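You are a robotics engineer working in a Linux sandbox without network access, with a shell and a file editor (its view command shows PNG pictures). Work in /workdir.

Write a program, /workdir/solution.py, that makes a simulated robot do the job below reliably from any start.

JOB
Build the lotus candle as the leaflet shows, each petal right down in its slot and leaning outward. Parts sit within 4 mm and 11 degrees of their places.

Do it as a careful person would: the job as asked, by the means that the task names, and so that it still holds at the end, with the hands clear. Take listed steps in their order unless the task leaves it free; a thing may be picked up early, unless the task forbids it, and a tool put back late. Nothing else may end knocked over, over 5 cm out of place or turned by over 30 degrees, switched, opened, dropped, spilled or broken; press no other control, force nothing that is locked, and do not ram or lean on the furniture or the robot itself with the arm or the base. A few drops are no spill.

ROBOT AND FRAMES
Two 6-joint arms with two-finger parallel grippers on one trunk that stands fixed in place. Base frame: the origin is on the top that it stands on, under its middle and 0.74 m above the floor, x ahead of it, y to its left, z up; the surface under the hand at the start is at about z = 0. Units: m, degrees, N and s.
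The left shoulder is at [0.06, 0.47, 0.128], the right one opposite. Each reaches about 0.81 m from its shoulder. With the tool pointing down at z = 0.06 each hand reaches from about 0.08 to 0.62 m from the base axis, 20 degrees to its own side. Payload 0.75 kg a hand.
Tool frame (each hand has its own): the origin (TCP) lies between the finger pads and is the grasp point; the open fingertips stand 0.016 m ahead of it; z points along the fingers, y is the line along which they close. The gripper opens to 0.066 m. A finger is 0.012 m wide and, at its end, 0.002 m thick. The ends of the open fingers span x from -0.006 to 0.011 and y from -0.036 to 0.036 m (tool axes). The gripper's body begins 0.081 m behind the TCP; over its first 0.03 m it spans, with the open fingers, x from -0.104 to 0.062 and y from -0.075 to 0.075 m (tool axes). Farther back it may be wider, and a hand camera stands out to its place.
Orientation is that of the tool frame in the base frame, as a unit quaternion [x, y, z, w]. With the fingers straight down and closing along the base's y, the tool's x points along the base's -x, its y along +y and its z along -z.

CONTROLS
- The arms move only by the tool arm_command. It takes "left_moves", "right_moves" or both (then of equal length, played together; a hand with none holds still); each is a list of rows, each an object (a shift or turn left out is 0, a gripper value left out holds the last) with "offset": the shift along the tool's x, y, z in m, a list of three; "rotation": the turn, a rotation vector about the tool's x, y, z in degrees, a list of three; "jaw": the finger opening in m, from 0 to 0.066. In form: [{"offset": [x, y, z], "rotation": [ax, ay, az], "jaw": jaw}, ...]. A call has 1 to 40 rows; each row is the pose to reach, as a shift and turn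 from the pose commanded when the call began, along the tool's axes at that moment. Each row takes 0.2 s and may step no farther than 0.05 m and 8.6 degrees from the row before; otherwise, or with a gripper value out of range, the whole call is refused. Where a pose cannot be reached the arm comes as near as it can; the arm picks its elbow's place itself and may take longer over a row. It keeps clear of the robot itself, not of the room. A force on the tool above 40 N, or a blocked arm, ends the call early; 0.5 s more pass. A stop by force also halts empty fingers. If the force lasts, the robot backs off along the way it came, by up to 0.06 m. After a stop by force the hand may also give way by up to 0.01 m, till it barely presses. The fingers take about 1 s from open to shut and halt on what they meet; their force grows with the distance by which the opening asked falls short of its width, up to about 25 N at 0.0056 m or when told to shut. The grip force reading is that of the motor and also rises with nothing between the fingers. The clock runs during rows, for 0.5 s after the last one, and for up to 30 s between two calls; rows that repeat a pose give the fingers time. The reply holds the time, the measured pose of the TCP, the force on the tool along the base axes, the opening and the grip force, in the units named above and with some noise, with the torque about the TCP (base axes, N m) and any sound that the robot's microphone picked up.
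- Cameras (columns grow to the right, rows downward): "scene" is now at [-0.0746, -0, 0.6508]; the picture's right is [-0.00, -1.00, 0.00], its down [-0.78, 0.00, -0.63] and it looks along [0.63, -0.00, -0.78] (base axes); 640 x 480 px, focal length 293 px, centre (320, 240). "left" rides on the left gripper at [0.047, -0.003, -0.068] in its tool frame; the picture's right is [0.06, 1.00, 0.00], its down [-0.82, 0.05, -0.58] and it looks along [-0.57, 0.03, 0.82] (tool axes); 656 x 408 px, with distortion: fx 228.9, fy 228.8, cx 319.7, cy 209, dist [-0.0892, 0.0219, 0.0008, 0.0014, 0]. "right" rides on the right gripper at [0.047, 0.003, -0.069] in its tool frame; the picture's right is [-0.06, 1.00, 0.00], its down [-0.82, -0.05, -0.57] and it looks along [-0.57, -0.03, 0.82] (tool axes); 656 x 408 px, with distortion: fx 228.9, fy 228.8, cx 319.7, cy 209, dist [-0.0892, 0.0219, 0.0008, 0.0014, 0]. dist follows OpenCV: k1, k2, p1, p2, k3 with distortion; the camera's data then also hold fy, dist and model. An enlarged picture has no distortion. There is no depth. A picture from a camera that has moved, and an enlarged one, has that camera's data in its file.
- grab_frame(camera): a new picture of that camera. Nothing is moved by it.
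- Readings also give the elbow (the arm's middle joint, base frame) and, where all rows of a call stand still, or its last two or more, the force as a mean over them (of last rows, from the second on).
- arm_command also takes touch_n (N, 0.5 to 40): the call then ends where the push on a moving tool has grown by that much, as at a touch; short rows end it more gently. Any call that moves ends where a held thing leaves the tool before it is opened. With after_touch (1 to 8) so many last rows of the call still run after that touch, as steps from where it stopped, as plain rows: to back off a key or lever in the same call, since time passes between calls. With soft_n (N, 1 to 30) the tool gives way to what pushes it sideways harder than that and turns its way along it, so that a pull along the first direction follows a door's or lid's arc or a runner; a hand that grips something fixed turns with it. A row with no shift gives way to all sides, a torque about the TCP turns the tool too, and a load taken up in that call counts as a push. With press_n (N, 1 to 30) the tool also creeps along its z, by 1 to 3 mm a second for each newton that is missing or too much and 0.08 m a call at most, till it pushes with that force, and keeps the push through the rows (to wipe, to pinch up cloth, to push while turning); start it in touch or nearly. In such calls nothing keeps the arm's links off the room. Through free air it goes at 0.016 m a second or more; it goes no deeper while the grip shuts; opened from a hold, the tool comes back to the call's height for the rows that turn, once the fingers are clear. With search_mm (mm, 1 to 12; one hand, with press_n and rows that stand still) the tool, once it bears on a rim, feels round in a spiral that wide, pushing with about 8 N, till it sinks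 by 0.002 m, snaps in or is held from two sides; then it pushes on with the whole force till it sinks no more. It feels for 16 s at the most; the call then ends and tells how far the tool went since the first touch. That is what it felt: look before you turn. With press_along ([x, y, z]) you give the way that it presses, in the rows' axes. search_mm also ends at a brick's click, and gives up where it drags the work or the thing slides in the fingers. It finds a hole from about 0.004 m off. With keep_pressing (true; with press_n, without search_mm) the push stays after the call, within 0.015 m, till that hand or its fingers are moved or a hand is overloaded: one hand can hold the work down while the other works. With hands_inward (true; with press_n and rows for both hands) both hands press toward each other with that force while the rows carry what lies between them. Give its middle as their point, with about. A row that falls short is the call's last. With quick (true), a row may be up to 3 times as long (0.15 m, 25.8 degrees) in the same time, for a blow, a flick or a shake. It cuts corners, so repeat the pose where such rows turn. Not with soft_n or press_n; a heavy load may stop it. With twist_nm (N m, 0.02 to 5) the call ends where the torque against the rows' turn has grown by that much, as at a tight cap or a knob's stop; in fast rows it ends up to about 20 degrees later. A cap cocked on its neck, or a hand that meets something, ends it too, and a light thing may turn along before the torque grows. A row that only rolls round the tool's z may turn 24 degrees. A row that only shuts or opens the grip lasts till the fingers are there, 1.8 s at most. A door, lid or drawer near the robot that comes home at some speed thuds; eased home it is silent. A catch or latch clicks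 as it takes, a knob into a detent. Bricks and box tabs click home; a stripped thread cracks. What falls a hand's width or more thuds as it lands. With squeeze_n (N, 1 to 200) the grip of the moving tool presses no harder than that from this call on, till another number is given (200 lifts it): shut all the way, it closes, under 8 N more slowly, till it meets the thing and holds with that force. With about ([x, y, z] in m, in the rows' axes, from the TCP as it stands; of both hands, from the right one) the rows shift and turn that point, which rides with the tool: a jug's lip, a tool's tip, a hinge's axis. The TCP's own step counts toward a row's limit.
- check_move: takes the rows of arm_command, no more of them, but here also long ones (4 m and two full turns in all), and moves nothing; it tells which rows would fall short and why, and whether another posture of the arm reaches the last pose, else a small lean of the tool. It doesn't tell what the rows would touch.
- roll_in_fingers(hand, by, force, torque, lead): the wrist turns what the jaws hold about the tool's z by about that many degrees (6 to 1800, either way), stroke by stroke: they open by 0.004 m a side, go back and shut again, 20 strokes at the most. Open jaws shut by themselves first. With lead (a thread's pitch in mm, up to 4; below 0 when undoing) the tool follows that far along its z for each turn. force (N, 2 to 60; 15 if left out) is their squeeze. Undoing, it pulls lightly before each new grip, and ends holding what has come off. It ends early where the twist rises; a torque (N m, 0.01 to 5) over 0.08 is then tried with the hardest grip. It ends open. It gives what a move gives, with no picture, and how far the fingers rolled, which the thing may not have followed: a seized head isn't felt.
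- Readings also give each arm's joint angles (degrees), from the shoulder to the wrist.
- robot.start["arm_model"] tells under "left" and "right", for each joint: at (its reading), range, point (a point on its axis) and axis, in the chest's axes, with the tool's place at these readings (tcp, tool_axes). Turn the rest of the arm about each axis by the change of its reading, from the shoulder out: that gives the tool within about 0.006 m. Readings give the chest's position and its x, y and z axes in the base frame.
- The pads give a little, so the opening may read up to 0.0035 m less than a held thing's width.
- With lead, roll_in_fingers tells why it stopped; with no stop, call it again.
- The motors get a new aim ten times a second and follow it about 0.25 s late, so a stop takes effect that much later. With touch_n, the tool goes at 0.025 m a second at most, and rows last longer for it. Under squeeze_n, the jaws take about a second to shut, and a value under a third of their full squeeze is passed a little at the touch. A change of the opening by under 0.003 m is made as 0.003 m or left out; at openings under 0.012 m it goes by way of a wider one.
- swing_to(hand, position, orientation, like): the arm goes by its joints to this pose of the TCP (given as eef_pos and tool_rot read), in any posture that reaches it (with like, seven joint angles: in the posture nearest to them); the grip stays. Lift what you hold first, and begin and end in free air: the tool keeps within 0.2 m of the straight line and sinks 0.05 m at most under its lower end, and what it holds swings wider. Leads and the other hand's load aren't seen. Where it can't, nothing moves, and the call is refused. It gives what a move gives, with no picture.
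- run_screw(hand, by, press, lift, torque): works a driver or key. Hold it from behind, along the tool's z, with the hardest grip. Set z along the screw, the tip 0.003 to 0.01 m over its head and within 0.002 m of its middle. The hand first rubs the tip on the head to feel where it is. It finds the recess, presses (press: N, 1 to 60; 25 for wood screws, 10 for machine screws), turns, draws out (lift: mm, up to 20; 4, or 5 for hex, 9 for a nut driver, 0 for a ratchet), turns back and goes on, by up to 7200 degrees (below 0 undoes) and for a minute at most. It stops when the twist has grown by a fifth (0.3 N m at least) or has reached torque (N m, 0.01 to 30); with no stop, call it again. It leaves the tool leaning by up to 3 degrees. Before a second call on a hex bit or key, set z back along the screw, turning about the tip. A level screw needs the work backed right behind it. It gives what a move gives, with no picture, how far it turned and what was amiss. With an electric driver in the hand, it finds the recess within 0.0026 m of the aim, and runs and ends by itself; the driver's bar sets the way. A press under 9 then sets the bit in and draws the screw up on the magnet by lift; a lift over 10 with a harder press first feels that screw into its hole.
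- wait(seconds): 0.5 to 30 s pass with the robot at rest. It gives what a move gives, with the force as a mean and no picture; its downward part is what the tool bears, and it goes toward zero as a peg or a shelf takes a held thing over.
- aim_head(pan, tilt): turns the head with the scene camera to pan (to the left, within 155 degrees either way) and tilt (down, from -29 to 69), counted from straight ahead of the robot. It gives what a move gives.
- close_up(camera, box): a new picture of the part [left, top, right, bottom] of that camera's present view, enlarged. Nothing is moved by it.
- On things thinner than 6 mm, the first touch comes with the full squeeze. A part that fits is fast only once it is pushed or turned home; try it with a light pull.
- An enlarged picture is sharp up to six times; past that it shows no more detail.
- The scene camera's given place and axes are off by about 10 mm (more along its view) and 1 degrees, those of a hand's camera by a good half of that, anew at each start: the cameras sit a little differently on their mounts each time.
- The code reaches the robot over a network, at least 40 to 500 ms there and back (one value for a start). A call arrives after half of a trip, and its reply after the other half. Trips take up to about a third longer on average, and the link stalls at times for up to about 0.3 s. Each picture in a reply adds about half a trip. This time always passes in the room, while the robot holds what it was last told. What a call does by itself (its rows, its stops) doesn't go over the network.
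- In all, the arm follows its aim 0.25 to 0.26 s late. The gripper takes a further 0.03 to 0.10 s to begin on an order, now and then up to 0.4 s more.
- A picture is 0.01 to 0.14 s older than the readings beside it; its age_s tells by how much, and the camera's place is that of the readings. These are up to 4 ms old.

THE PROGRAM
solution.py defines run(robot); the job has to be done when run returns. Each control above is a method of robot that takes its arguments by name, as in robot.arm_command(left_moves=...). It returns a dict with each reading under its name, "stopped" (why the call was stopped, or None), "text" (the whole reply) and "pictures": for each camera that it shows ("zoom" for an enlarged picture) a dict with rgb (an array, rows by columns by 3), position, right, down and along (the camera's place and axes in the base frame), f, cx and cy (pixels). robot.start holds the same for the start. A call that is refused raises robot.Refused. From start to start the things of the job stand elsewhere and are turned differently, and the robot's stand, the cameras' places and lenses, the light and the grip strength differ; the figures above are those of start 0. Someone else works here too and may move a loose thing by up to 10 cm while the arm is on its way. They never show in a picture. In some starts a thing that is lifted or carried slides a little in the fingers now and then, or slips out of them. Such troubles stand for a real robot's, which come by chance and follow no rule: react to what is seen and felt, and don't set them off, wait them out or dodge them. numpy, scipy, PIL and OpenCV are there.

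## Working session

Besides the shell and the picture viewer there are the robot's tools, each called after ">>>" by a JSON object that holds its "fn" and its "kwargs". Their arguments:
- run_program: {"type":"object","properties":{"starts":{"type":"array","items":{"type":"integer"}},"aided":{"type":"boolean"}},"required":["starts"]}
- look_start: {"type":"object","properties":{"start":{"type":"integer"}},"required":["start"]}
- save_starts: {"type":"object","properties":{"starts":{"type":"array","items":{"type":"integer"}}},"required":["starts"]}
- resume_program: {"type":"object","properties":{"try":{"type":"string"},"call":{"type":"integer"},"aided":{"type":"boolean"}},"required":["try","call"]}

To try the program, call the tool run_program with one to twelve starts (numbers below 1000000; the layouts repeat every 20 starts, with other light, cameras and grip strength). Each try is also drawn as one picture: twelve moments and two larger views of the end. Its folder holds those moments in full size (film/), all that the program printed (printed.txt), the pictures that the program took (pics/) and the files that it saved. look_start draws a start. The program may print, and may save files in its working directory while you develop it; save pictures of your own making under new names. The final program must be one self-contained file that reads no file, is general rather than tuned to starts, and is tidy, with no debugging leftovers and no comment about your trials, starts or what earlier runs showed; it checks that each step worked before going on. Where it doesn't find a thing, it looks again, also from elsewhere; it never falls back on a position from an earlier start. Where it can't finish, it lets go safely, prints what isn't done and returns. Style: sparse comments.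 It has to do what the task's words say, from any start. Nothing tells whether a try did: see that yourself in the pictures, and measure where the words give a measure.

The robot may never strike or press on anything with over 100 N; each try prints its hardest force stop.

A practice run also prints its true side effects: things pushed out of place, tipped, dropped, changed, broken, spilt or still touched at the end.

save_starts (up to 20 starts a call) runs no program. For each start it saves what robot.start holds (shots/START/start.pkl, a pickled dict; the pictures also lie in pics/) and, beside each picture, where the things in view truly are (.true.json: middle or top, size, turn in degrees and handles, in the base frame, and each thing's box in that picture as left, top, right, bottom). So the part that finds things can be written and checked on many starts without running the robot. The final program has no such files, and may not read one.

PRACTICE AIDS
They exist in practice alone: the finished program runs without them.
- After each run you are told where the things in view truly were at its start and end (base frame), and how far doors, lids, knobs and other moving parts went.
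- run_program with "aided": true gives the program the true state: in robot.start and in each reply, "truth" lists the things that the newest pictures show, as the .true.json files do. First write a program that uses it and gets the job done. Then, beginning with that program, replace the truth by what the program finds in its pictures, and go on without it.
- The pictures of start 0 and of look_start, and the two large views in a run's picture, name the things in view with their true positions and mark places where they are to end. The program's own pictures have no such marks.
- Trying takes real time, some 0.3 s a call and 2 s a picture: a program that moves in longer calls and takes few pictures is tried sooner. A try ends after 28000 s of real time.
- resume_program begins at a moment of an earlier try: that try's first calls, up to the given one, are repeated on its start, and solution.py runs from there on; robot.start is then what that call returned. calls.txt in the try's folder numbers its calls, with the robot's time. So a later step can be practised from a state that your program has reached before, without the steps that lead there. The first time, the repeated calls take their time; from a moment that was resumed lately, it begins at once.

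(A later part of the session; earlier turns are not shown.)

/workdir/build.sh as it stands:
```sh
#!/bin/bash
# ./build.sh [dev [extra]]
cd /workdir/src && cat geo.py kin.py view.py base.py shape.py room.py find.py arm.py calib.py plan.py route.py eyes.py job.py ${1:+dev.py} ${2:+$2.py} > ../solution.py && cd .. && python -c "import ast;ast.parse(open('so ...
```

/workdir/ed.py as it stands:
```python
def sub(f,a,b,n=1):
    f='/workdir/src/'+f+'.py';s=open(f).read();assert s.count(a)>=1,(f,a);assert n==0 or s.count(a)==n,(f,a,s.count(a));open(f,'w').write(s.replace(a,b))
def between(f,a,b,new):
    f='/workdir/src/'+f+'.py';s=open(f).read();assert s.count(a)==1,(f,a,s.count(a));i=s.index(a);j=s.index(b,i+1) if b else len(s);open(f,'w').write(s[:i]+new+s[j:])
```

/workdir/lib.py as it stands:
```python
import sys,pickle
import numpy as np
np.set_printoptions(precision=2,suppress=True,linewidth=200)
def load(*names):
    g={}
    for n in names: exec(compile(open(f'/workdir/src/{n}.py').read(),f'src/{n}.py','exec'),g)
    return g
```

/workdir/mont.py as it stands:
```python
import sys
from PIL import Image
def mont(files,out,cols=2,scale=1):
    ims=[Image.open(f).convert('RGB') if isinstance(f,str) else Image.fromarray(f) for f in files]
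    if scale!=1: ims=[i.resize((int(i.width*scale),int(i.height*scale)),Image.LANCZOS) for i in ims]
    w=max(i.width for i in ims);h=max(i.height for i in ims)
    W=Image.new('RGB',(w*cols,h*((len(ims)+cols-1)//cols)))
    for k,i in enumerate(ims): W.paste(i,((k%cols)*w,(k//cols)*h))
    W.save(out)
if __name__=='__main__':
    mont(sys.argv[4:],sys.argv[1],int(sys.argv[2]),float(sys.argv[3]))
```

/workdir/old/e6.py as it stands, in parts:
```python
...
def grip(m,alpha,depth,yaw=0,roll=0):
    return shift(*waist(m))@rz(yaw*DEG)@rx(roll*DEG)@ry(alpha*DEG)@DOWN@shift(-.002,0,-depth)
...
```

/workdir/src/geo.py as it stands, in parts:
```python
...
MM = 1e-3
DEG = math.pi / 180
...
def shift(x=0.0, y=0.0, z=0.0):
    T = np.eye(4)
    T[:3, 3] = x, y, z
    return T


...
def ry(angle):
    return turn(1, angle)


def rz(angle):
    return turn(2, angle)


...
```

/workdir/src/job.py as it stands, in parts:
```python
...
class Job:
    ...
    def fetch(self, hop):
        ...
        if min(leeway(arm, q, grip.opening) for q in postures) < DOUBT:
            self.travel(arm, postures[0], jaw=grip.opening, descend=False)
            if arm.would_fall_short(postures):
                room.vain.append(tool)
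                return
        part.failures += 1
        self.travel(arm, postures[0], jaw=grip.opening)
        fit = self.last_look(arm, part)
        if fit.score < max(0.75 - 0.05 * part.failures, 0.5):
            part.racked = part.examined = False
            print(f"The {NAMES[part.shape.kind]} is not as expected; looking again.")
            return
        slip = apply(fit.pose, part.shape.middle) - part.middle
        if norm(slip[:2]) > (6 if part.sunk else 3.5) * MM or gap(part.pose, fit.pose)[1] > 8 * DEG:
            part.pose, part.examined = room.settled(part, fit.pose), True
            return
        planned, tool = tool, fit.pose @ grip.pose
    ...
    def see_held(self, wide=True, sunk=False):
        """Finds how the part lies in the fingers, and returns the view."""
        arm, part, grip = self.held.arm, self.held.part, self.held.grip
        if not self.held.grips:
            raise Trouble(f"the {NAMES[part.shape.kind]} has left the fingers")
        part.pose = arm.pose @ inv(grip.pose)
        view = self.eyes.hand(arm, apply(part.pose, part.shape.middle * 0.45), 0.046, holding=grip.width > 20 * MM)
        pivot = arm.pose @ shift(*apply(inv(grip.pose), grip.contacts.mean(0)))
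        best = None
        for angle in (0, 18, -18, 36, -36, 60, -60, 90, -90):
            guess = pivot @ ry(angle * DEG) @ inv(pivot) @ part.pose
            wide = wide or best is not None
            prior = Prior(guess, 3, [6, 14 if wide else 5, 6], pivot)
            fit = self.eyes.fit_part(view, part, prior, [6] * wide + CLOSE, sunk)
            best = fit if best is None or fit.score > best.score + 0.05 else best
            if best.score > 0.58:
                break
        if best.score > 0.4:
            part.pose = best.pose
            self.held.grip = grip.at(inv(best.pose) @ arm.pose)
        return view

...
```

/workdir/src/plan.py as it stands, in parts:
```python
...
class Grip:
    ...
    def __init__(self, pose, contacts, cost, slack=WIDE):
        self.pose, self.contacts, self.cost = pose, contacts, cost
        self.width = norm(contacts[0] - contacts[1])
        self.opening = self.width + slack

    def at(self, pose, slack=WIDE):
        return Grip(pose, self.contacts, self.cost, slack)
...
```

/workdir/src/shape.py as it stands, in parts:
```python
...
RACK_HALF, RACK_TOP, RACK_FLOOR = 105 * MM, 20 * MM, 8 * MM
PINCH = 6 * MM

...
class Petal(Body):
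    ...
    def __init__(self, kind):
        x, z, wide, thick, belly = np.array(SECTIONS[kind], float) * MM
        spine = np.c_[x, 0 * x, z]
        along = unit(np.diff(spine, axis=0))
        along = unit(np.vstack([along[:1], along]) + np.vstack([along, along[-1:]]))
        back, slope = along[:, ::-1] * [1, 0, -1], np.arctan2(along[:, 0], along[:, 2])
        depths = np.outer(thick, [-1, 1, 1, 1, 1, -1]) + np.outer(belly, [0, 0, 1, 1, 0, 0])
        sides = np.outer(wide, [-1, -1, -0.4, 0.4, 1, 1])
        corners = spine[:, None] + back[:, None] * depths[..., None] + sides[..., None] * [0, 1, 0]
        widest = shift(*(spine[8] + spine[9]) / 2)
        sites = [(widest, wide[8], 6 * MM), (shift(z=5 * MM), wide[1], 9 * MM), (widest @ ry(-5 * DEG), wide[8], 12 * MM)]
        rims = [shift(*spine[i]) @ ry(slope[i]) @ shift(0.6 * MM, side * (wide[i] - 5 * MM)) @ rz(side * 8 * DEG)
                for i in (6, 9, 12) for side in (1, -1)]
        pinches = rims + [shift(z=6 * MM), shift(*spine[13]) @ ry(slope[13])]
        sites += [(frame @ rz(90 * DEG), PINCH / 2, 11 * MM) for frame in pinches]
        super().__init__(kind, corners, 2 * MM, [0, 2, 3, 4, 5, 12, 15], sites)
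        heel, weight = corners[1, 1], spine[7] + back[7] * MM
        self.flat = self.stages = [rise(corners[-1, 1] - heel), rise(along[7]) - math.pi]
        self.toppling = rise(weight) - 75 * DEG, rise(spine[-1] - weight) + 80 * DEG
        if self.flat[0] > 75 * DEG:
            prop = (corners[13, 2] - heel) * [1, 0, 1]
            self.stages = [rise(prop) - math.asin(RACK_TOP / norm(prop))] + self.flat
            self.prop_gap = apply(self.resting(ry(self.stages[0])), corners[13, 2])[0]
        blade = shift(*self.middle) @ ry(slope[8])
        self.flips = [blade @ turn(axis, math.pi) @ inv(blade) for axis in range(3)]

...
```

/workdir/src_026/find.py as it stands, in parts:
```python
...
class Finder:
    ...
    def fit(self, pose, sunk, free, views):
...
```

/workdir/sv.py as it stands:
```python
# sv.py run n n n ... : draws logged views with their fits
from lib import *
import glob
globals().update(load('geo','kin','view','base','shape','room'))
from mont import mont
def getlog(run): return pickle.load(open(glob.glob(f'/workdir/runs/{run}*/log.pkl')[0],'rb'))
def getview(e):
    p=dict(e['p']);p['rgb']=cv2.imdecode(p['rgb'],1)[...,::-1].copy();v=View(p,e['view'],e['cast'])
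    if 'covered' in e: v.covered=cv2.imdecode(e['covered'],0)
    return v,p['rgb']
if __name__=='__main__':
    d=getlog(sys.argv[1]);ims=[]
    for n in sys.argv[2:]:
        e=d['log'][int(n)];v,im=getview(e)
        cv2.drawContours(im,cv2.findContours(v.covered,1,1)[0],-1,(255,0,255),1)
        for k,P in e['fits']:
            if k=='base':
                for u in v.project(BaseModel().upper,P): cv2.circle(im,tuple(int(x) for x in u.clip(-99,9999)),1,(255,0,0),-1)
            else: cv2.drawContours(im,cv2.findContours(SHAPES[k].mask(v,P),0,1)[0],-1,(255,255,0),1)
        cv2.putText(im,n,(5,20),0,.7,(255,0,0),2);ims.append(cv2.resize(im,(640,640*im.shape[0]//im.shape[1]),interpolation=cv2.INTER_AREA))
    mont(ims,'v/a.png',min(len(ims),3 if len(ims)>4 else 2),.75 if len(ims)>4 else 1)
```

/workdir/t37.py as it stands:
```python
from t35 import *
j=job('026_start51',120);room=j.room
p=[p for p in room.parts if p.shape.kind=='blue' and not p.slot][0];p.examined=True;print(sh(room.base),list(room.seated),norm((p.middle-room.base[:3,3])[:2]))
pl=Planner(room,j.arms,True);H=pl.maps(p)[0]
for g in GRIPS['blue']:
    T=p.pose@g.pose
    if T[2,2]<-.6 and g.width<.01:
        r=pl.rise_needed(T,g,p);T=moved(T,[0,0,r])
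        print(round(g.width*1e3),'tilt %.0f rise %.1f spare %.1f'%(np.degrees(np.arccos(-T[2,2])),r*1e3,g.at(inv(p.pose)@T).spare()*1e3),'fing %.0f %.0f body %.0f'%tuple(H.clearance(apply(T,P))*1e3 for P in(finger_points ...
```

```bash
cd /workdir && grep -v " cal " runs/027_start0/dev.txt | cut -c1-150 | sed -n 3,50p
```

```text
  97.4 #55 survey 2s v21 2 blR(341,216) blR(200,219) blR(210,289) blR(220,358) blR(279,279) blR(269,209) blL(491,236) blL(312,405) piR(195,-281) piR(2
 107.9 #57   v22 part 0.35 n66 [-2.5 -1.2 -0.6|0.0 -0.5 1.4]
 107.9 #57 >> The blue petal is not as expected; looking again.
 116.9 #60   v23 part 0.74 n55 [-3.2 -4.6 -2.0|0.1 -0.0 1.0]
 120.8 #62   jaw 0.0 -> 4.3
 123.4 #64   v24 part 0.38 n60 [-1.0 -1.0 0.6|5.2 1.0 -1.8]
 123.4 #64   v24 part 0.24 n66 [-2.2 5.3 -0.8|14.2 2.6 -10.3]
 123.4 #64   v24 part 0.26 n49 [-1.0 0.7 0.4|-0.6 1.0 2.7]
 123.4 #64   v24 part 0.12 n72 [-2.5 8.0 -0.7|20.8 2.3 -19.5]
 123.4 #64   v24 part 0.65 n20 [7.9 -6.3 2.1|-19.9 -7.9 28.4]
 123.4 #64 set_down 
 133.3 #67   jaw 19.0 -> 18.9
 140.2 #70   v25 part 0.26 n63 [-3.8 -0.3 0.1|0.4 -0.1 1.0]
 140.2 #70 >> The blue petal is not as expected; looking again.
 151.1 #74   v26 part 0.90 n50 [-1.3 2.1 -0.1|0.3 0.6 -1.5]
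 155.0 #76   jaw 0.0 -> 3.5
 157.8 #78   v27 part 0.84 n50 [-0.1 -0.4 0.5|-0.1 2.7 1.1]
 157.8 #78 set_down 
 166.6 #81   jaw 19.0 -> 19.5
 175.8 #84   v28 part 0.96 n71 [-2.2 2.6 -0.9|0.1 -0.7 -2.6]
 179.7 #86   jaw 0.0 -> 4.2
 182.3 #88   v29 part 0.90 n70 [-1.3 1.9 -0.2|0.1 4.8 0.9]
 182.3 #88 set_down 
 192.9 #91   jaw 19.0 -> 18.9
 199.3 #94   v30 part 0.96 n46 [-2.5 2.6 -0.7|0.1 0.8 0.1]
 203.3 #96   jaw 0.0 -> 3.5
 206.3 #98   v31 part 1.00 n54 [0.2 1.7 2.7|0.6 0.9 2.0]
 206.3 #98 set_down 
 215.1 #101   jaw 19.0 -> 19.5
 222.4 #104   v32 part 0.41 n38 [-3.5 -3.4 -0.9|0.2 0.7 -3.2]
 222.4 #104 >> The white petal is not as expected; looking again.
 227.8 #106 >> Not seated: blue petal 1, blue petal 3, blue petal 5, blue petal 7, blue petal 2, blue petal 4, blue petal 6, blue petal 8, pink petal 
```

```bash
cd /workdir && python sv.py 027_start0 22 25 32 24
```

```text
(no output)
```

View /workdir/v/a.png

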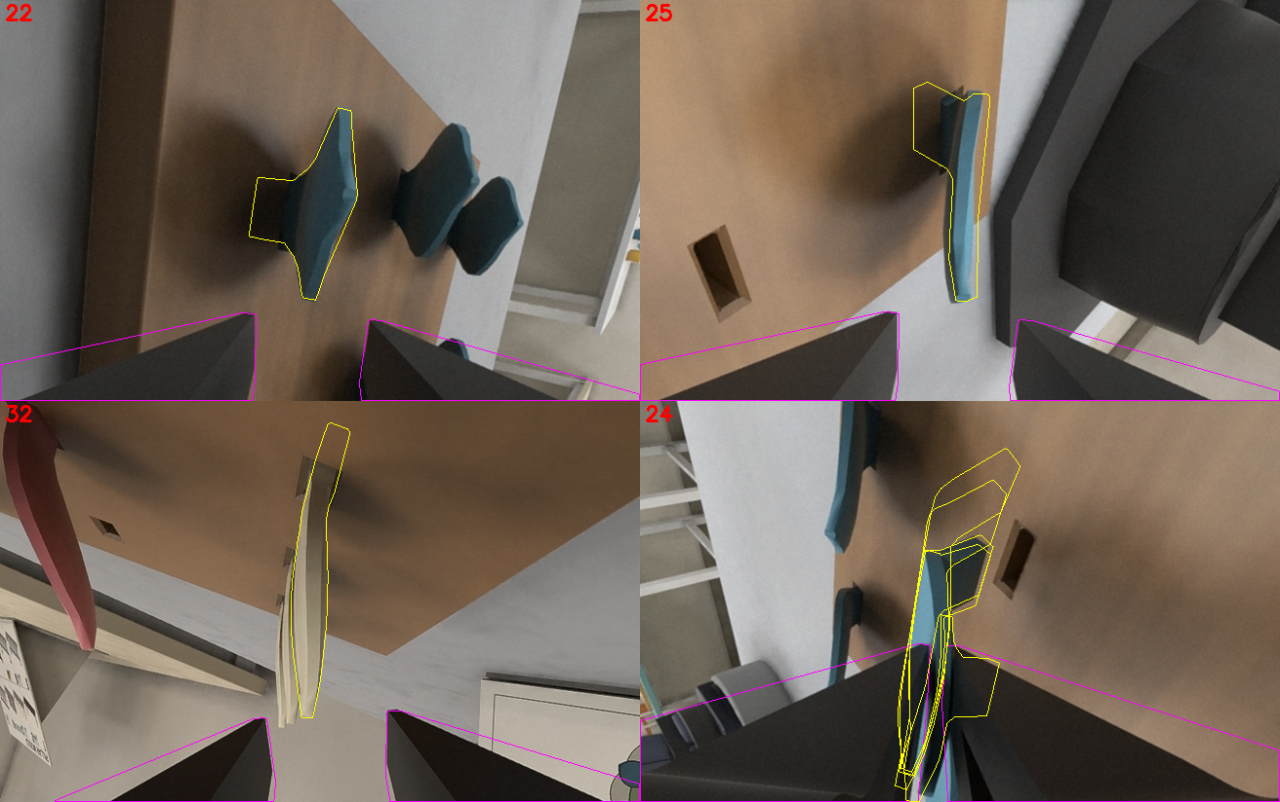

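```bash
cd /workdir && python - <<'E'
from ed import *
sub('shape','PINCH = 6 * MM','PINCH = 8 * MM')
sub('shape','''        rims = [shift(*spine[i]) @ ry(slope[i]) @ shift(0.6 * MM, side * (wide[i] - 5 * MM)) @ rz(side * 8 * DEG)
                for i in (6, 9, 12) for side in (1, -1)]
''','''        rims = [shift(*spine[i]) @ ry(slope[i]) @ shift(0.6 * MM, side * (wide[i] - 5 * MM)) @ rz(side * skew * DEG)
                for i, skew in [(6, 8), (9, 8), (12, 8), (9, 38), (9, -22)] for side in (1, -1)]
''')
sub('plan','''        self.opening = self.width + slack
''','''        self.opening = self.width + slack
        self.pinches = self.width < 1.5 * PINCH
''')
sub('job','''        if fit.score < max(0.75 - 0.05 * part.failures, 0.5):''','''        if fit.score < (0.3 if grip.pinches else max(0.75 - 0.05 * part.failures, 0.5)):''')
sub('job','''            if best.score > 0.58:''','''            if best.score > 0.58 or grip.pinches:''')
E
python t37.py | awk '$8>0 && $9>-3'; python t35.py 026_start51:120:2 026_start51:228:1 | cut -c1-200
```

```text
8 tilt 26 rise 4.6 spare 0.9 fing 1 3 body 44 [True, False]
8 tilt 26 rise 4.6 spare 0.9 fing 1 3 body 43 [True, False]
8 tilt 40 rise 53.6 spare -36.3 fing 1 4 body 76 [True, True]
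8 tilt 40 rise 53.6 spare -36.3 fing 1 4 body 78 [True, True]
8 tilt 45 rise 53.8 spare -33.0 fing 1 5 body 41 [False, False]
8 tilt 45 rise 53.8 spare -33.0 fing 1 5 body 51 [False, False]
8 tilt 53 rise 10.4 spare -1.3 fing -2 3 body -11 [False, False]
8 tilt 53 rise 10.4 spare -1.3 fing -2 3 body -14 [False, False]
8 tilt 48 rise 12.1 spare -3.0 fing 1 5 body 3 [True, False]
8 tilt 48 rise 12.1 spare -3.0 fing 1 5 body 2 [True, False]
8 tilt 50 rise 11.4 spare -2.4 fing 0 4 body -4 [True, False]
8 tilt 50 rise 11.4 spare -2.4 fing 0 4 body -3 [False, False]
026_start51:120:2
   [('wax', '[169.6 -210.5 0.0|-4.9 0.0 0.0]'), ('blue', '[325.2 12.9 19.4|-19.6 -39.4 -123.9]')]
  hop 10s w8 left [325.2 12.9 19.4|-19.6 -39.4 -123.9]->('table', ('blue', 5)) p118 k4.0 c13.0 open13 spare 0.9
  lay 3s ('6.5', '[154.7 179.1 18.8|-139.3 25.3 -69.8]', '[160.0 179.1 2.0|-90.0 53.9 0.0]')
  hop 0s w41 right [160.0 179.1 2.0|-90.0 53.9 0.0]->('blue', 5) p-20 k0.3 c1.5 open13 spare 3.5
026_start51:228:1
   [('blue', '[389.3 -193.7 36.6|73.7 -35.5 -82.7]'), ('pink', '[379.5 -153.0 23.2|-69.6 19.0 -0.5]'), ('wax', '[169.7 -210.6 -0.0|85.0 0.0 -0.1]')]
  hop 0s w8 right [379.5 -153.0 23.2|-69.6 19.0 -0.5]->('table', None) p23 k4.0 c70.0 open13 spare 5.0
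  lay 0s None
```

```bash
cd /workdir && ./build.sh dev
```

```text
2709 solution.py
```

>>> {"fn": "run_program", "kwargs": {"starts": [76,60,61,62,63,64,65,66,67,68]}}

```text
start 76: the program ran to its end; ended at 1554 s after 730 calls; force stops 0; side effects: none; picture: runs/028_start76/film.png
truly, at the start (base frame, m): lotus base middle [0.35, -0.088, 0.026], turned -99.0 degrees; lotus petal middle [0.221, 0.233, 0.035], turned -75.0 degrees; lotus petal middle [0.239, 0.166, 0.035], turned -75.0 degrees; lotus petal middle [0.258, 0.098, 0.035], turned -75.0 degrees; lotus petal middle [0.288, 0.252, 0.035], turned -75.0 degrees; lotus petal middle [0.307, 0.184, 0.035], turned -75.0 degrees; lotus petal middle [0.325, 0.117, 0.035], turned -75.0 degrees; lotus petal middle [0.569, 0.14, 0.002], turned -134.0 degrees; lotus petal middle [0.388, 0.153, 0.035], turned -75.0 degrees; lotus petal middle [0.243, -0.302, 0.039], turned -86.0 degrees; lotus petal middle [0.248, -0.372, 0.039], turned -86.0 degrees; lotus petal middle [0.195, -0.476, 0.002], turned 158.0 degrees; lotus petal middle [0.313, -0.297, 0.039], turned -86.0 degrees; lotus petal middle [0.318, -0.367, 0.039], turned -86.0 degrees; lotus petal middle [0.322, -0.437, 0.039], turned -86.0 degrees; lotus petal middle [0.376, -0.284, 0.038], turned -86.0 degrees
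truly, at the end (base frame, m): lotus base middle [0.35, -0.088, 0.026], turned -99.0 degrees; lotus petal middle [0.33, -0.001, 0.04], turned 13.0 degrees; lotus petal middle [0.263, -0.108, 0.04], turned 103.0 degrees; lotus petal middle [0.371, -0.175, 0.04], turned -167.0 degrees; lotus petal middle [0.273, -0.041, 0.04], turned 58.0 degrees; lotus petal middle [0.426, -0.135, 0.04], turned -122.0 degrees; lotus petal middle [0.437, -0.067, 0.04], turned -77.0 degrees; lotus petal middle [0.302, -0.164, 0.04], turned 148.0 degrees; lotus petal middle [0.397, -0.012, 0.04], turned -32.0 degrees; lotus petal middle [0.388, -0.041, 0.057], turned -39.0 degrees; lotus petal middle [0.371, -0.144, 0.057], turned -159.0 degrees; lotus petal middle [0.172, -0.44, 0.002], turned 177.0 degrees; lotus petal middle [0.291, -0.079, 0.057], turned 81.0 degrees; lotus petal middle [0.312, -0.134, 0.057], turned 141.0 degrees; lotus petal middle [0.409, -0.097, 0.057], turned -99.0 degrees; lotus petal middle [0.394, -0.27, 0.038], turned -97.0 degrees
Trouble: stopped in row 13 (left hand): the held thing left the tool; the commanded pose is now the measured one
Trouble: no pink petal where one was seen
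Trouble: no pink petal where one was seen
Trouble: no pink petal where one was seen
Trouble: no pink petal where one was seen
Not seated: pink petal 3, white petal 1, white petal 2, white petal 3, white petal 4, candle 1
time 1554 calls 730 seated 13

start 60: the program ran to its end; ended at 1043 s after 528 calls; force stops 0; side effects: none; picture: runs/028_start60/film.png
truly, at the start (base frame, m): lotus base middle [0.342, 0.015, 0.026], turned -94.0 degrees; lotus petal middle [0.224, 0.357, 0.035], turned -99.0 degrees; lotus petal middle [0.212, 0.288, 0.035], turned -99.0 degrees; lotus petal middle [0.201, 0.219, 0.035], turned -99.0 degrees; lotus petal middle [0.321, 0.399, 0.002], turned 84.0 degrees; lotus petal middle [0.281, 0.277, 0.035], turned -99.0 degrees; lotus petal middle [0.27, 0.208, 0.035], turned -99.0 degrees; lotus petal middle [0.497, 0.228, 0.002], turned 56.0 degrees; lotus petal middle [0.342, 0.214, 0.035], turned -99.0 degrees; lotus petal middle [0.188, -0.28, 0.039], turned -57.0 degrees; lotus petal middle [0.226, -0.339, 0.039], turned -57.0 degrees; lotus petal middle [0.264, -0.398, 0.039], turned -57.0 degrees; lotus petal middle [0.247, -0.242, 0.039], turned -57.0 degrees; lotus petal middle [0.285, -0.301, 0.039], turned -57.0 degrees; lotus petal middle [0.323, -0.36, 0.039], turned -57.0 degrees; lotus petal middle [0.295, -0.201, 0.038], turned -57.0 degrees
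truly, at the end (base frame, m): lotus base middle [0.342, 0.015, 0.026], turned -94.0 degrees; lotus petal middle [0.37, -0.07, 0.04], turned -162.0 degrees; lotus petal middle [0.314, 0.1, 0.04], turned 18.0 degrees; lotus petal middle [0.257, -0.012, 0.04], turned 108.0 degrees; lotus petal middle [0.302, -0.065, 0.04], turned 153.0 degrees; lotus petal middle [0.383, 0.095, 0.04], turned -27.0 degrees; lotus petal middle [0.262, 0.055, 0.04], turned 63.0 degrees; lotus petal middle [0.422, -0.025, 0.04], turned -117.0 degrees; lotus petal middle [0.427, 0.043, 0.04], turned -72.0 degrees; lotus petal middle [0.376, 0.064, 0.057], turned -34.0 degrees; lotus petal middle [0.402, 0.011, 0.057], turned -94.0 degrees; lotus petal middle [0.316, 0.069, 0.057], turned 26.0 degrees; lotus petal middle [0.368, -0.039, 0.057], turned -154.0 degrees; lotus petal middle [0.282, 0.019, 0.057], turned 86.0 degrees; lotus petal middle [0.307, -0.034, 0.057], turned 146.0 degrees; lotus petal middle [0.367, 0.036, 0.069], turned -49.0 degrees
The lotus candle is built.
time 1040 calls 528 seated 19

start 61: the program ran to its end; ended at 925 s after 530 calls; force stops 0; side effects: none; picture: runs/028_start61/film.png
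truly, at the start (base frame, m): lotus base middle [0.286, 0.048, 0.026], turned -81.0 degrees; lotus petal middle [0.233, 0.366, 0.035], turned -90.0 degrees; lotus petal middle [0.233, 0.296, 0.035], turned -90.0 degrees; lotus petal middle [0.232, 0.226, 0.035], turned -90.0 degrees; lotus petal middle [0.288, 0.437, 0.002], turned 177.0 degrees; lotus petal middle [0.303, 0.296, 0.035], turned -90.0 degrees; lotus petal middle [0.302, 0.226, 0.035], turned -90.0 degrees; lotus petal middle [0.463, 0.396, 0.002], turned -161.0 degrees; lotus petal middle [0.372, 0.243, 0.035], turned -90.0 degrees; lotus petal middle [0.138, -0.207, 0.039], turned -71.0 degrees; lotus petal middle [0.16, -0.274, 0.039], turned -71.0 degrees; lotus petal middle [0.183, -0.34, 0.039], turned -71.0 degrees; lotus petal middle [0.204, -0.185, 0.039], turned -71.0 degrees; lotus petal middle [0.227, -0.251, 0.039], turned -71.0 degrees; lotus petal middle [0.249, -0.317, 0.039], turned -71.0 degrees; lotus petal middle [0.261, -0.156, 0.038], turned -71.0 degrees
truly, at the end (base frame, m): lotus base middle [0.286, 0.048, 0.026], turned -81.0 degrees; lotus petal middle [0.307, 0.135, 0.04], turned -13.0 degrees; lotus petal middle [0.334, -0.028, 0.04], turned -148.0 degrees; lotus petal middle [0.21, 0.001, 0.04], turned 122.0 degrees; lotus petal middle [0.266, -0.039, 0.04], turned 167.0 degrees; lotus petal middle [0.239, 0.124, 0.04], turned 32.0 degrees; lotus petal middle [0.199, 0.068, 0.04], turned 77.0 degrees; lotus petal middle [0.373, 0.027, 0.04], turned -103.0 degrees; lotus petal middle [0.363, 0.095, 0.04], turned -58.0 degrees; lotus petal middle [0.227, 0.039, 0.057], turned 99.0 degrees; lotus petal middle [0.308, 0.104, 0.057], turned -21.0 degrees; lotus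 petal middle [0.324, 0.002, 0.057], turned -141.0 degrees; lotus petal middle [0.265, -0.008, 0.057], turned 159.0 degrees; lotus petal middle [0.345, 0.058, 0.057], turned -81.0 degrees; lotus petal middle [0.248, 0.094, 0.057], turned 39.0 degrees; lotus petal middle [0.26, 0.068, 0.069], turned 54.0 degrees
The lotus candle is built.
time 924 calls 530 seated 19

start 62: the program ran to its end; ended at 995 s after 523 calls; force stops 0; side effects: none; picture: runs/028_start62/film.png
truly, at the start (base frame, m): lotus base middle [0.311, -0.083, 0.026], turned -95.0 degrees; lotus petal middle [0.253, 0.236, 0.035], turned -89.0 degrees; lotus petal middle [0.254, 0.166, 0.035], turned -89.0 degrees; lotus petal middle [0.255, 0.096, 0.035], turned -89.0 degrees; lotus petal middle [0.349, 0.36, 0.002], turned -65.0 degrees; lotus petal middle [0.324, 0.167, 0.035], turned -89.0 degrees; lotus petal middle [0.325, 0.097, 0.035], turned -89.0 degrees; lotus petal middle [0.443, 0.228, 0.002], turned -3.0 degrees; lotus petal middle [0.394, 0.116, 0.035], turned -89.0 degrees; lotus petal middle [0.286, -0.265, 0.039], turned -86.0 degrees; lotus petal middle [0.29, -0.335, 0.039], turned -86.0 degrees; lotus petal middle [0.157, -0.344, 0.002], turned -111.0 degrees; lotus petal middle [0.356, -0.26, 0.039], turned -86.0 degrees; lotus petal middle [0.36, -0.33, 0.039], turned -86.0 degrees; lotus petal middle [0.364, -0.4, 0.039], turned -86.0 degrees; lotus petal middle [0.418, -0.248, 0.038], turned -86.0 degrees
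truly, at the end (base frame, m): lotus base middle [0.311, -0.083, 0.026], turned -95.0 degrees; lotus petal middle [0.284, 0.002, 0.04], turned 18.0 degrees; lotus petal middle [0.271, -0.163, 0.04], turned 153.0 degrees; lotus petal middle [0.397, -0.056, 0.04], turned -72.0 degrees; lotus petal middle [0.339, -0.168, 0.04], turned -162.0 degrees; lotus petal middle [0.231, -0.043, 0.04], turned 63.0 degrees; lotus petal middle [0.226, -0.111, 0.04], turned 108.0 degrees; lotus petal middle [0.391, -0.124, 0.04], turned -117.0 degrees; lotus petal middle [0.352, -0.003, 0.04], turned -27.0 degrees; lotus petal middle [0.345, -0.033, 0.057], turned -35.0 degrees; lotus petal middle [0.252, -0.078, 0.057], turned 85.0 degrees; lotus petal middle [0.286, -0.029, 0.057], turned 25.0 degrees; lotus petal middle [0.371, -0.088, 0.057], turned -95.0 degrees; lotus petal middle [0.337, -0.137, 0.057], turned -155.0 degrees; lotus petal middle [0.277, -0.132, 0.057], turned 145.0 degrees; lotus petal middle [0.29, -0.058, 0.069], turned 40.0 degrees
The lotus candle is built.
time 994 calls 523 seated 19

start 63: the program ran to its end; ended at 989 s after 530 calls; force stops 0; side effects: none; picture: runs/028_start63/film.png
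truly, at the start (base frame, m): lotus base middle [0.287, -0.074, 0.026], turned -88.0 degrees; lotus petal middle [0.231, 0.26, 0.035], turned -86.0 degrees; lotus petal middle [0.236, 0.191, 0.035], turned -86.0 degrees; lotus petal middle [0.241, 0.121, 0.035], turned -86.0 degrees; lotus petal middle [0.132, 0.338, 0.002], turned -32.0 degrees; lotus petal middle [0.306, 0.196, 0.035], turned -86.0 degrees; lotus petal middle [0.311, 0.126, 0.035], turned -86.0 degrees; lotus petal middle [0.277, 0.429, 0.002], turned 41.0 degrees; lotus petal middle [0.38, 0.148, 0.035], turned -86.0 degrees; lotus petal middle [0.215, -0.245, 0.021], turned -91.0 degrees; lotus petal middle [0.239, -0.319, 0.039], turned -90.0 degrees; lotus petal middle [0.239, -0.389, 0.039], turned -90.0 degrees; lotus petal middle [0.31, -0.249, 0.039], turned -90.0 degrees; lotus petal middle [0.309, -0.319, 0.039], turned -90.0 degrees; lotus petal middle [0.309, -0.389, 0.039], turned -90.0 degrees; lotus petal middle [0.373, -0.241, 0.038], turned -90.0 degrees
truly, at the end (base frame, m): lotus base middle [0.287, -0.074, 0.026], turned -88.0 degrees; lotus petal middle [0.206, -0.112, 0.04], turned 115.0 degrees; lotus petal middle [0.249, 0.007, 0.04], turned 25.0 degrees; lotus petal middle [0.325, -0.155, 0.04], turned -155.0 degrees; lotus petal middle [0.371, -0.105, 0.04], turned -110.0 degrees; lotus petal middle [0.368, -0.037, 0.04], turned -65.0 degrees; lotus petal middle [0.203, -0.043, 0.04], turned 70.0 degrees; lotus petal middle [0.256, -0.158, 0.04], turned 160.0 degrees; lotus petal middle [0.317, 0.01, 0.04], turned -20.0 degrees; lotus petal middle [0.259, -0.127, 0.057], turned 152.0 degrees; lotus petal middle [0.347, -0.072, 0.057], turned -88.0 degrees;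 lotus petal middle [0.254, -0.023, 0.057], turned 32.0 degrees; lotus petal middle [0.314, -0.021, 0.057], turned -28.0 degrees; lotus petal middle [0.227, -0.077, 0.057], turned 92.0 degrees; lotus petal middle [0.318, -0.125, 0.057], turned -148.0 degrees; lotus petal middle [0.309, -0.049, 0.069], turned -43.0 degrees
The lotus candle is built.
time 987 calls 530 seated 19

start 64: the program ran to its end; ended at 1010 s after 473 calls; force stops 0; side effects: none; picture: runs/028_start64/film.png
truly, at the start (base frame, m): lotus base middle [0.333, 0.007, 0.026], turned -95.0 degrees; lotus petal middle [0.27, 0.327, 0.035], turned -92.0 degrees; lotus petal middle [0.267, 0.257, 0.035], turned -92.0 degrees; lotus petal middle [0.264, 0.187, 0.035], turned -92.0 degrees; lotus petal middle [0.382, 0.392, 0.002], turned -165.0 degrees; lotus petal middle [0.337, 0.254, 0.035], turned -92.0 degrees; lotus petal middle [0.334, 0.184, 0.035], turned -92.0 degrees; lotus petal middle [0.552, 0.226, 0.004], turned 179.0 degrees; lotus petal middle [0.405, 0.199, 0.035], turned -92.0 degrees; lotus petal middle [0.151, -0.239, 0.039], turned -71.0 degrees; lotus petal middle [0.174, -0.305, 0.039], turned -71.0 degrees; lotus petal middle [0.196, -0.372, 0.039], turned -71.0 degrees; lotus petal middle [0.218, -0.216, 0.039], turned -71.0 degrees; lotus petal middle [0.24, -0.283, 0.039], turned -71.0 degrees; lotus petal middle [0.262, -0.349, 0.039], turned -71.0 degrees; lotus petal middle [0.275, -0.188, 0.038], turned -71.0 degrees
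truly, at the end (base frame, m): lotus base middle [0.333, 0.007, 0.026], turned -95.0 degrees; lotus petal middle [0.375, 0.087, 0.04], turned -28.0 degrees; lotus petal middle [0.419, 0.034, 0.04], turned -73.0 degrees; lotus petal middle [0.307, 0.093, 0.04], turned 17.0 degrees; lotus petal middle [0.36, -0.078, 0.04], turned -163.0 degrees; lotus petal middle [0.254, 0.049, 0.04], turned 62.0 degrees; lotus petal middle [0.292, -0.072, 0.04], turned 152.0 degrees; lotus petal middle [0.413, -0.034, 0.04], turned -118.0 degrees; lotus petal middle [0.248, -0.02, 0.04], turned 107.0 degrees; lotus petal middle [0.299, -0.042, 0.057], turned 145.0 degrees; lotus petal middle [0.308, 0.062, 0.057], turned 25.0 degrees; lotus petal middle [0.274, 0.013, 0.057], turned 85.0 degrees; lotus petal middle [0.359, -0.047, 0.057], turned -155.0 degrees; lotus petal middle [0.368, 0.057, 0.057], turned -35.0 degrees; lotus petal middle [0.393, 0.003, 0.057], turned -95.0 degrees; lotus petal middle [0.355, -0.018, 0.069], turned -140.0 degrees
The lotus candle is built.
time 1006 calls 473 seated 19

start 65: the program ran to its end; ended at 1352 s after 561 calls; force stops 0; side effects: none; picture: runs/028_start65/film.png
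truly, at the start (base frame, m): lotus base middle [0.345, -0.021, 0.026], turned -95.0 degrees; lotus petal middle [0.288, 0.326, 0.035], turned -90.0 degrees; lotus petal middle [0.224, 0.263, 0.002], turned -19.0 degrees; lotus petal middle [0.287, 0.186, 0.035], turned -90.0 degrees; lotus petal middle [0.358, 0.326, 0.035], turned -90.0 degrees; lotus petal middle [0.357, 0.256, 0.035], turned -90.0 degrees; lotus petal middle [0.357, 0.186, 0.035], turned -90.0 degrees; lotus petal middle [0.369, 0.447, 0.002], turned -62.0 degrees; lotus petal middle [0.427, 0.203, 0.035], turned -90.0 degrees; lotus petal middle [0.247, -0.214, 0.039], turned -92.0 degrees; lotus petal middle [0.245, -0.284, 0.039], turned -92.0 degrees; lotus petal middle [0.243, -0.354, 0.039], turned -92.0 degrees; lotus petal middle [0.317, -0.216, 0.039], turned -92.0 degrees; lotus petal middle [0.315, -0.286, 0.039], turned -92.0 degrees; lotus petal middle [0.313, -0.356, 0.039], turned -92.0 degrees; lotus petal middle [0.381, -0.21, 0.038], turned -92.0 degrees
truly, at the end (base frame, m): lotus base middle [0.345, -0.021, 0.026], turned -95.0 degrees; lotus petal middle [0.317, 0.064, 0.04], turned 18.0 degrees; lotus petal middle [0.424, -0.062, 0.04], turned -117.0 degrees; lotus petal middle [0.386, 0.059, 0.04], turned -27.0 degrees; lotus petal middle [0.372, -0.106, 0.04], turned -162.0 degrees; lotus petal middle [0.26, -0.049, 0.04], turned 108.0 degrees; lotus petal middle [0.265, 0.019, 0.04], turned 63.0 degrees; lotus petal middle [0.304, -0.101, 0.04], turned 153.0 degrees; lotus petal middle [0.43, 0.006, 0.04], turned -72.0 degrees; lotus petal middle [0.37, -0.075, 0.057], turned -155.0 degrees; lotus petal middle [0.285, -0.016, 0.057], turned 85.0 degrees; lotus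 petal middle [0.379, 0.028, 0.057], turned -35.0 degrees; lotus petal middle [0.311, -0.07, 0.057], turned 145.0 degrees; lotus petal middle [0.405, -0.025, 0.057], turned -95.0 degrees; lotus petal middle [0.319, 0.034, 0.057], turned 25.0 degrees; lotus petal middle [0.324, 0.005, 0.069], turned 40.0 degrees
Trouble: stopped in row 14 (right hand): the held thing left the tool; the commanded pose is now the measured one
The lotus candle is built.
time 1347 calls 561 seated 19

start 66: the program ran to its end; ended at 840 s after 477 calls; force stops 0; side effects: none; picture: runs/028_start66/film.png
truly, at the start (base frame, m): lotus base middle [0.347, 0.004, 0.026], turned -92.0 degrees; lotus petal middle [0.232, 0.36, 0.035], turned -109.0 degrees; lotus petal middle [0.209, 0.294, 0.035], turned -109.0 degrees; lotus petal middle [0.187, 0.228, 0.035], turned -109.0 degrees; lotus petal middle [0.298, 0.338, 0.035], turned -109.0 degrees; lotus petal middle [0.276, 0.272, 0.035], turned -109.0 degrees; lotus petal middle [0.253, 0.205, 0.035], turned -109.0 degrees; lotus petal middle [0.466, 0.361, 0.002], turned 115.0 degrees; lotus petal middle [0.325, 0.199, 0.035], turned -109.0 degrees; lotus petal middle [0.272, -0.198, 0.039], turned -100.0 degrees; lotus petal middle [0.233, -0.262, 0.021], turned -92.0 degrees; lotus petal middle [0.248, -0.336, 0.039], turned -100.0 degrees; lotus petal middle [0.341, -0.211, 0.039], turned -100.0 degrees; lotus petal middle [0.329, -0.279, 0.039], turned -100.0 degrees; lotus petal middle [0.317, -0.348, 0.039], turned -100.0 degrees; lotus petal middle [0.405, -0.213, 0.038], turned -100.0 degrees
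truly, at the end (base frame, m): lotus base middle [0.347, 0.003, 0.026], turned -92.0 degrees; lotus petal middle [0.263, -0.029, 0.04], turned 111.0 degrees; lotus petal middle [0.378, -0.08, 0.04], turned -159.0 degrees; lotus petal middle [0.43, 0.035, 0.04], turned -69.0 degrees; lotus petal middle [0.31, -0.078, 0.04], turned 156.0 degrees; lotus petal middle [0.265, 0.04, 0.04], turned 66.0 degrees; lotus petal middle [0.315, 0.087, 0.04], turned 21.0 degrees; lotus petal middle [0.428, -0.034, 0.04], turned -114.0 degrees; lotus petal middle [0.383, 0.085, 0.04], turned -24.0 degrees; lotus petal middle [0.375, -0.049, 0.057], turned -152.0 degrees; lotus petal middle [0.407, 0.001, 0.057], turned -92.0 degrees; lotus petal middle [0.287, 0.005, 0.057], turned 88.0 degrees; lotus petal middle [0.378, 0.054, 0.057], turned -32.0 degrees; lotus petal middle [0.318, 0.056, 0.057], turned 28.0 degrees; lotus petal middle [0.315, -0.047, 0.057], turned 148.0 degrees; lotus petal middle [0.325, 0.028, 0.069], turned 43.0 degrees
The lotus candle is built.
time 838 calls 477 seated 19

start 67: the program ran to its end; ended at 3004 s after 1416 calls; force stops 0; side effects: none; picture: runs/028_start67/film.png
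truly, at the start (base frame, m): lotus base middle [0.297, -0.04, 0.026], turned -90.0 degrees; lotus petal middle [0.111, 0.271, 0.035], turned -75.0 degrees; lotus petal middle [0.129, 0.204, 0.035], turned -75.0 degrees; lotus petal middle [0.148, 0.136, 0.035], turned -75.0 degrees; lotus petal middle [0.178, 0.29, 0.035], turned -75.0 degrees; lotus petal middle [0.197, 0.222, 0.035], turned -75.0 degrees; lotus petal middle [0.215, 0.155, 0.035], turned -75.0 degrees; lotus petal middle [0.535, 0.241, 0.002], turned -72.0 degrees; lotus petal middle [0.278, 0.19, 0.035], turned -75.0 degrees; lotus petal middle [0.164, -0.236, 0.002], turned -152.0 degrees; lotus petal middle [0.232, -0.337, 0.039], turned -83.0 degrees; lotus petal middle [0.241, -0.406, 0.039], turned -83.0 degrees; lotus petal middle [0.293, -0.259, 0.039], turned -83.0 degrees; lotus petal middle [0.302, -0.328, 0.039], turned -83.0 degrees; lotus petal middle [0.31, -0.398, 0.039], turned -83.0 degrees; lotus petal middle [0.355, -0.242, 0.038], turned -83.0 degrees
truly, at the end (base frame, m): lotus base middle [0.297, -0.04, 0.026], turned -90.0 degrees; lotus petal middle [0.214, -0.006, 0.04], turned 68.0 degrees; lotus petal middle [0.38, -0.074, 0.04], turned -112.0 degrees; lotus petal middle [0.379, -0.006, 0.04], turned -67.0 degrees; lotus petal middle [0.262, 0.042, 0.04], turned 23.0 degrees; lotus petal middle [0.331, -0.123, 0.04], turned -157.0 degrees; lotus petal middle [0.331, 0.043, 0.04], turned -22.0 degrees; lotus petal middle [0.262, -0.123, 0.04], turned 158.0 degrees; lotus petal middle [0.214, -0.075, 0.04], turned 113.0 degrees; lotus petal middle [0.357, -0.04, 0.057], turned -90.0 degrees; lotus petal middle [0.237, -0.04, 0.057], turned 90.0 degrees; lotus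 petal middle [0.327, 0.012, 0.057], turned -30.0 degrees; lotus petal middle [0.327, -0.092, 0.057], turned -150.0 degrees; lotus petal middle [0.267, -0.092, 0.057], turned 150.0 degrees; lotus petal middle [0.267, 0.012, 0.057], turned 30.0 degrees; lotus petal middle [0.274, -0.017, 0.069], turned 45.0 degrees
Trouble: stopped in row 12 (right hand): the held thing left the tool; the commanded pose is now the measured one
Trouble: stopped in row 6 (right hand): the held thing left the tool; the commanded pose is now the measured one
The lotus candle is built.
time 3003 calls 1416 seated 19

start 68: the program ran to its end; ended at 956 s after 480 calls; force stops 0; side effects: none; picture: runs/028_start68/film.png
truly, at the start (base frame, m): lotus base middle [0.287, 0.015, 0.026], turned -89.0 degrees; lotus petal middle [0.241, 0.356, 0.035], turned -83.0 degrees; lotus petal middle [0.249, 0.286, 0.035], turned -83.0 degrees; lotus petal middle [0.257, 0.217, 0.035], turned -83.0 degrees; lotus petal middle [0.305, 0.399, 0.019], turned -132.0 degrees; lotus petal middle [0.319, 0.294, 0.035], turned -83.0 degrees; lotus petal middle [0.327, 0.225, 0.035], turned -83.0 degrees; lotus petal middle [0.476, 0.278, 0.002], turned -174.0 degrees; lotus petal middle [0.394, 0.25, 0.035], turned -83.0 degrees; lotus petal middle [0.232, -0.194, 0.039], turned -106.0 degrees; lotus petal middle [0.214, -0.261, 0.039], turned -106.0 degrees; lotus petal middle [0.195, -0.329, 0.039], turned -106.0 degrees; lotus petal middle [0.3, -0.213, 0.039], turned -106.0 degrees; lotus petal middle [0.281, -0.28, 0.039], turned -106.0 degrees; lotus petal middle [0.262, -0.348, 0.039], turned -106.0 degrees; lotus petal middle [0.363, -0.221, 0.038], turned -106.0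 degrees
truly, at the end (base frame, m): lotus base middle [0.287, 0.015, 0.026], turned -89.0 degrees; lotus petal middle [0.205, -0.021, 0.04], turned 114.0 degrees; lotus petal middle [0.369, 0.051, 0.04], turned -66.0 degrees; lotus petal middle [0.251, 0.097, 0.04], turned 24.0 degrees; lotus petal middle [0.254, -0.068, 0.04], turned 159.0 degrees; lotus petal middle [0.323, -0.067, 0.04], turned -156.0 degrees; lotus petal middle [0.32, 0.098, 0.04], turned -21.0 degrees; lotus petal middle [0.371, -0.017, 0.04], turned -111.0 degrees; lotus petal middle [0.204, 0.048, 0.04], turned 69.0 degrees; lotus petal middle [0.227, 0.014, 0.057], turned 91.0 degrees; lotus petal middle [0.316, 0.068, 0.057], turned -29.0 degrees; lotus petal middle [0.347, 0.016, 0.057], turned -89.0 degrees; lotus petal middle [0.318, -0.036, 0.057], turned -149.0 degrees; lotus petal middle [0.259, -0.038, 0.057], turned 151.0 degrees; lotus petal middle [0.257, 0.067, 0.057], turned 31.0 degrees; lotus petal middle [0.263, 0.038, 0.069], turned 46.0 degrees
The lotus candle is built.
time 953 calls 480 seated 19
```

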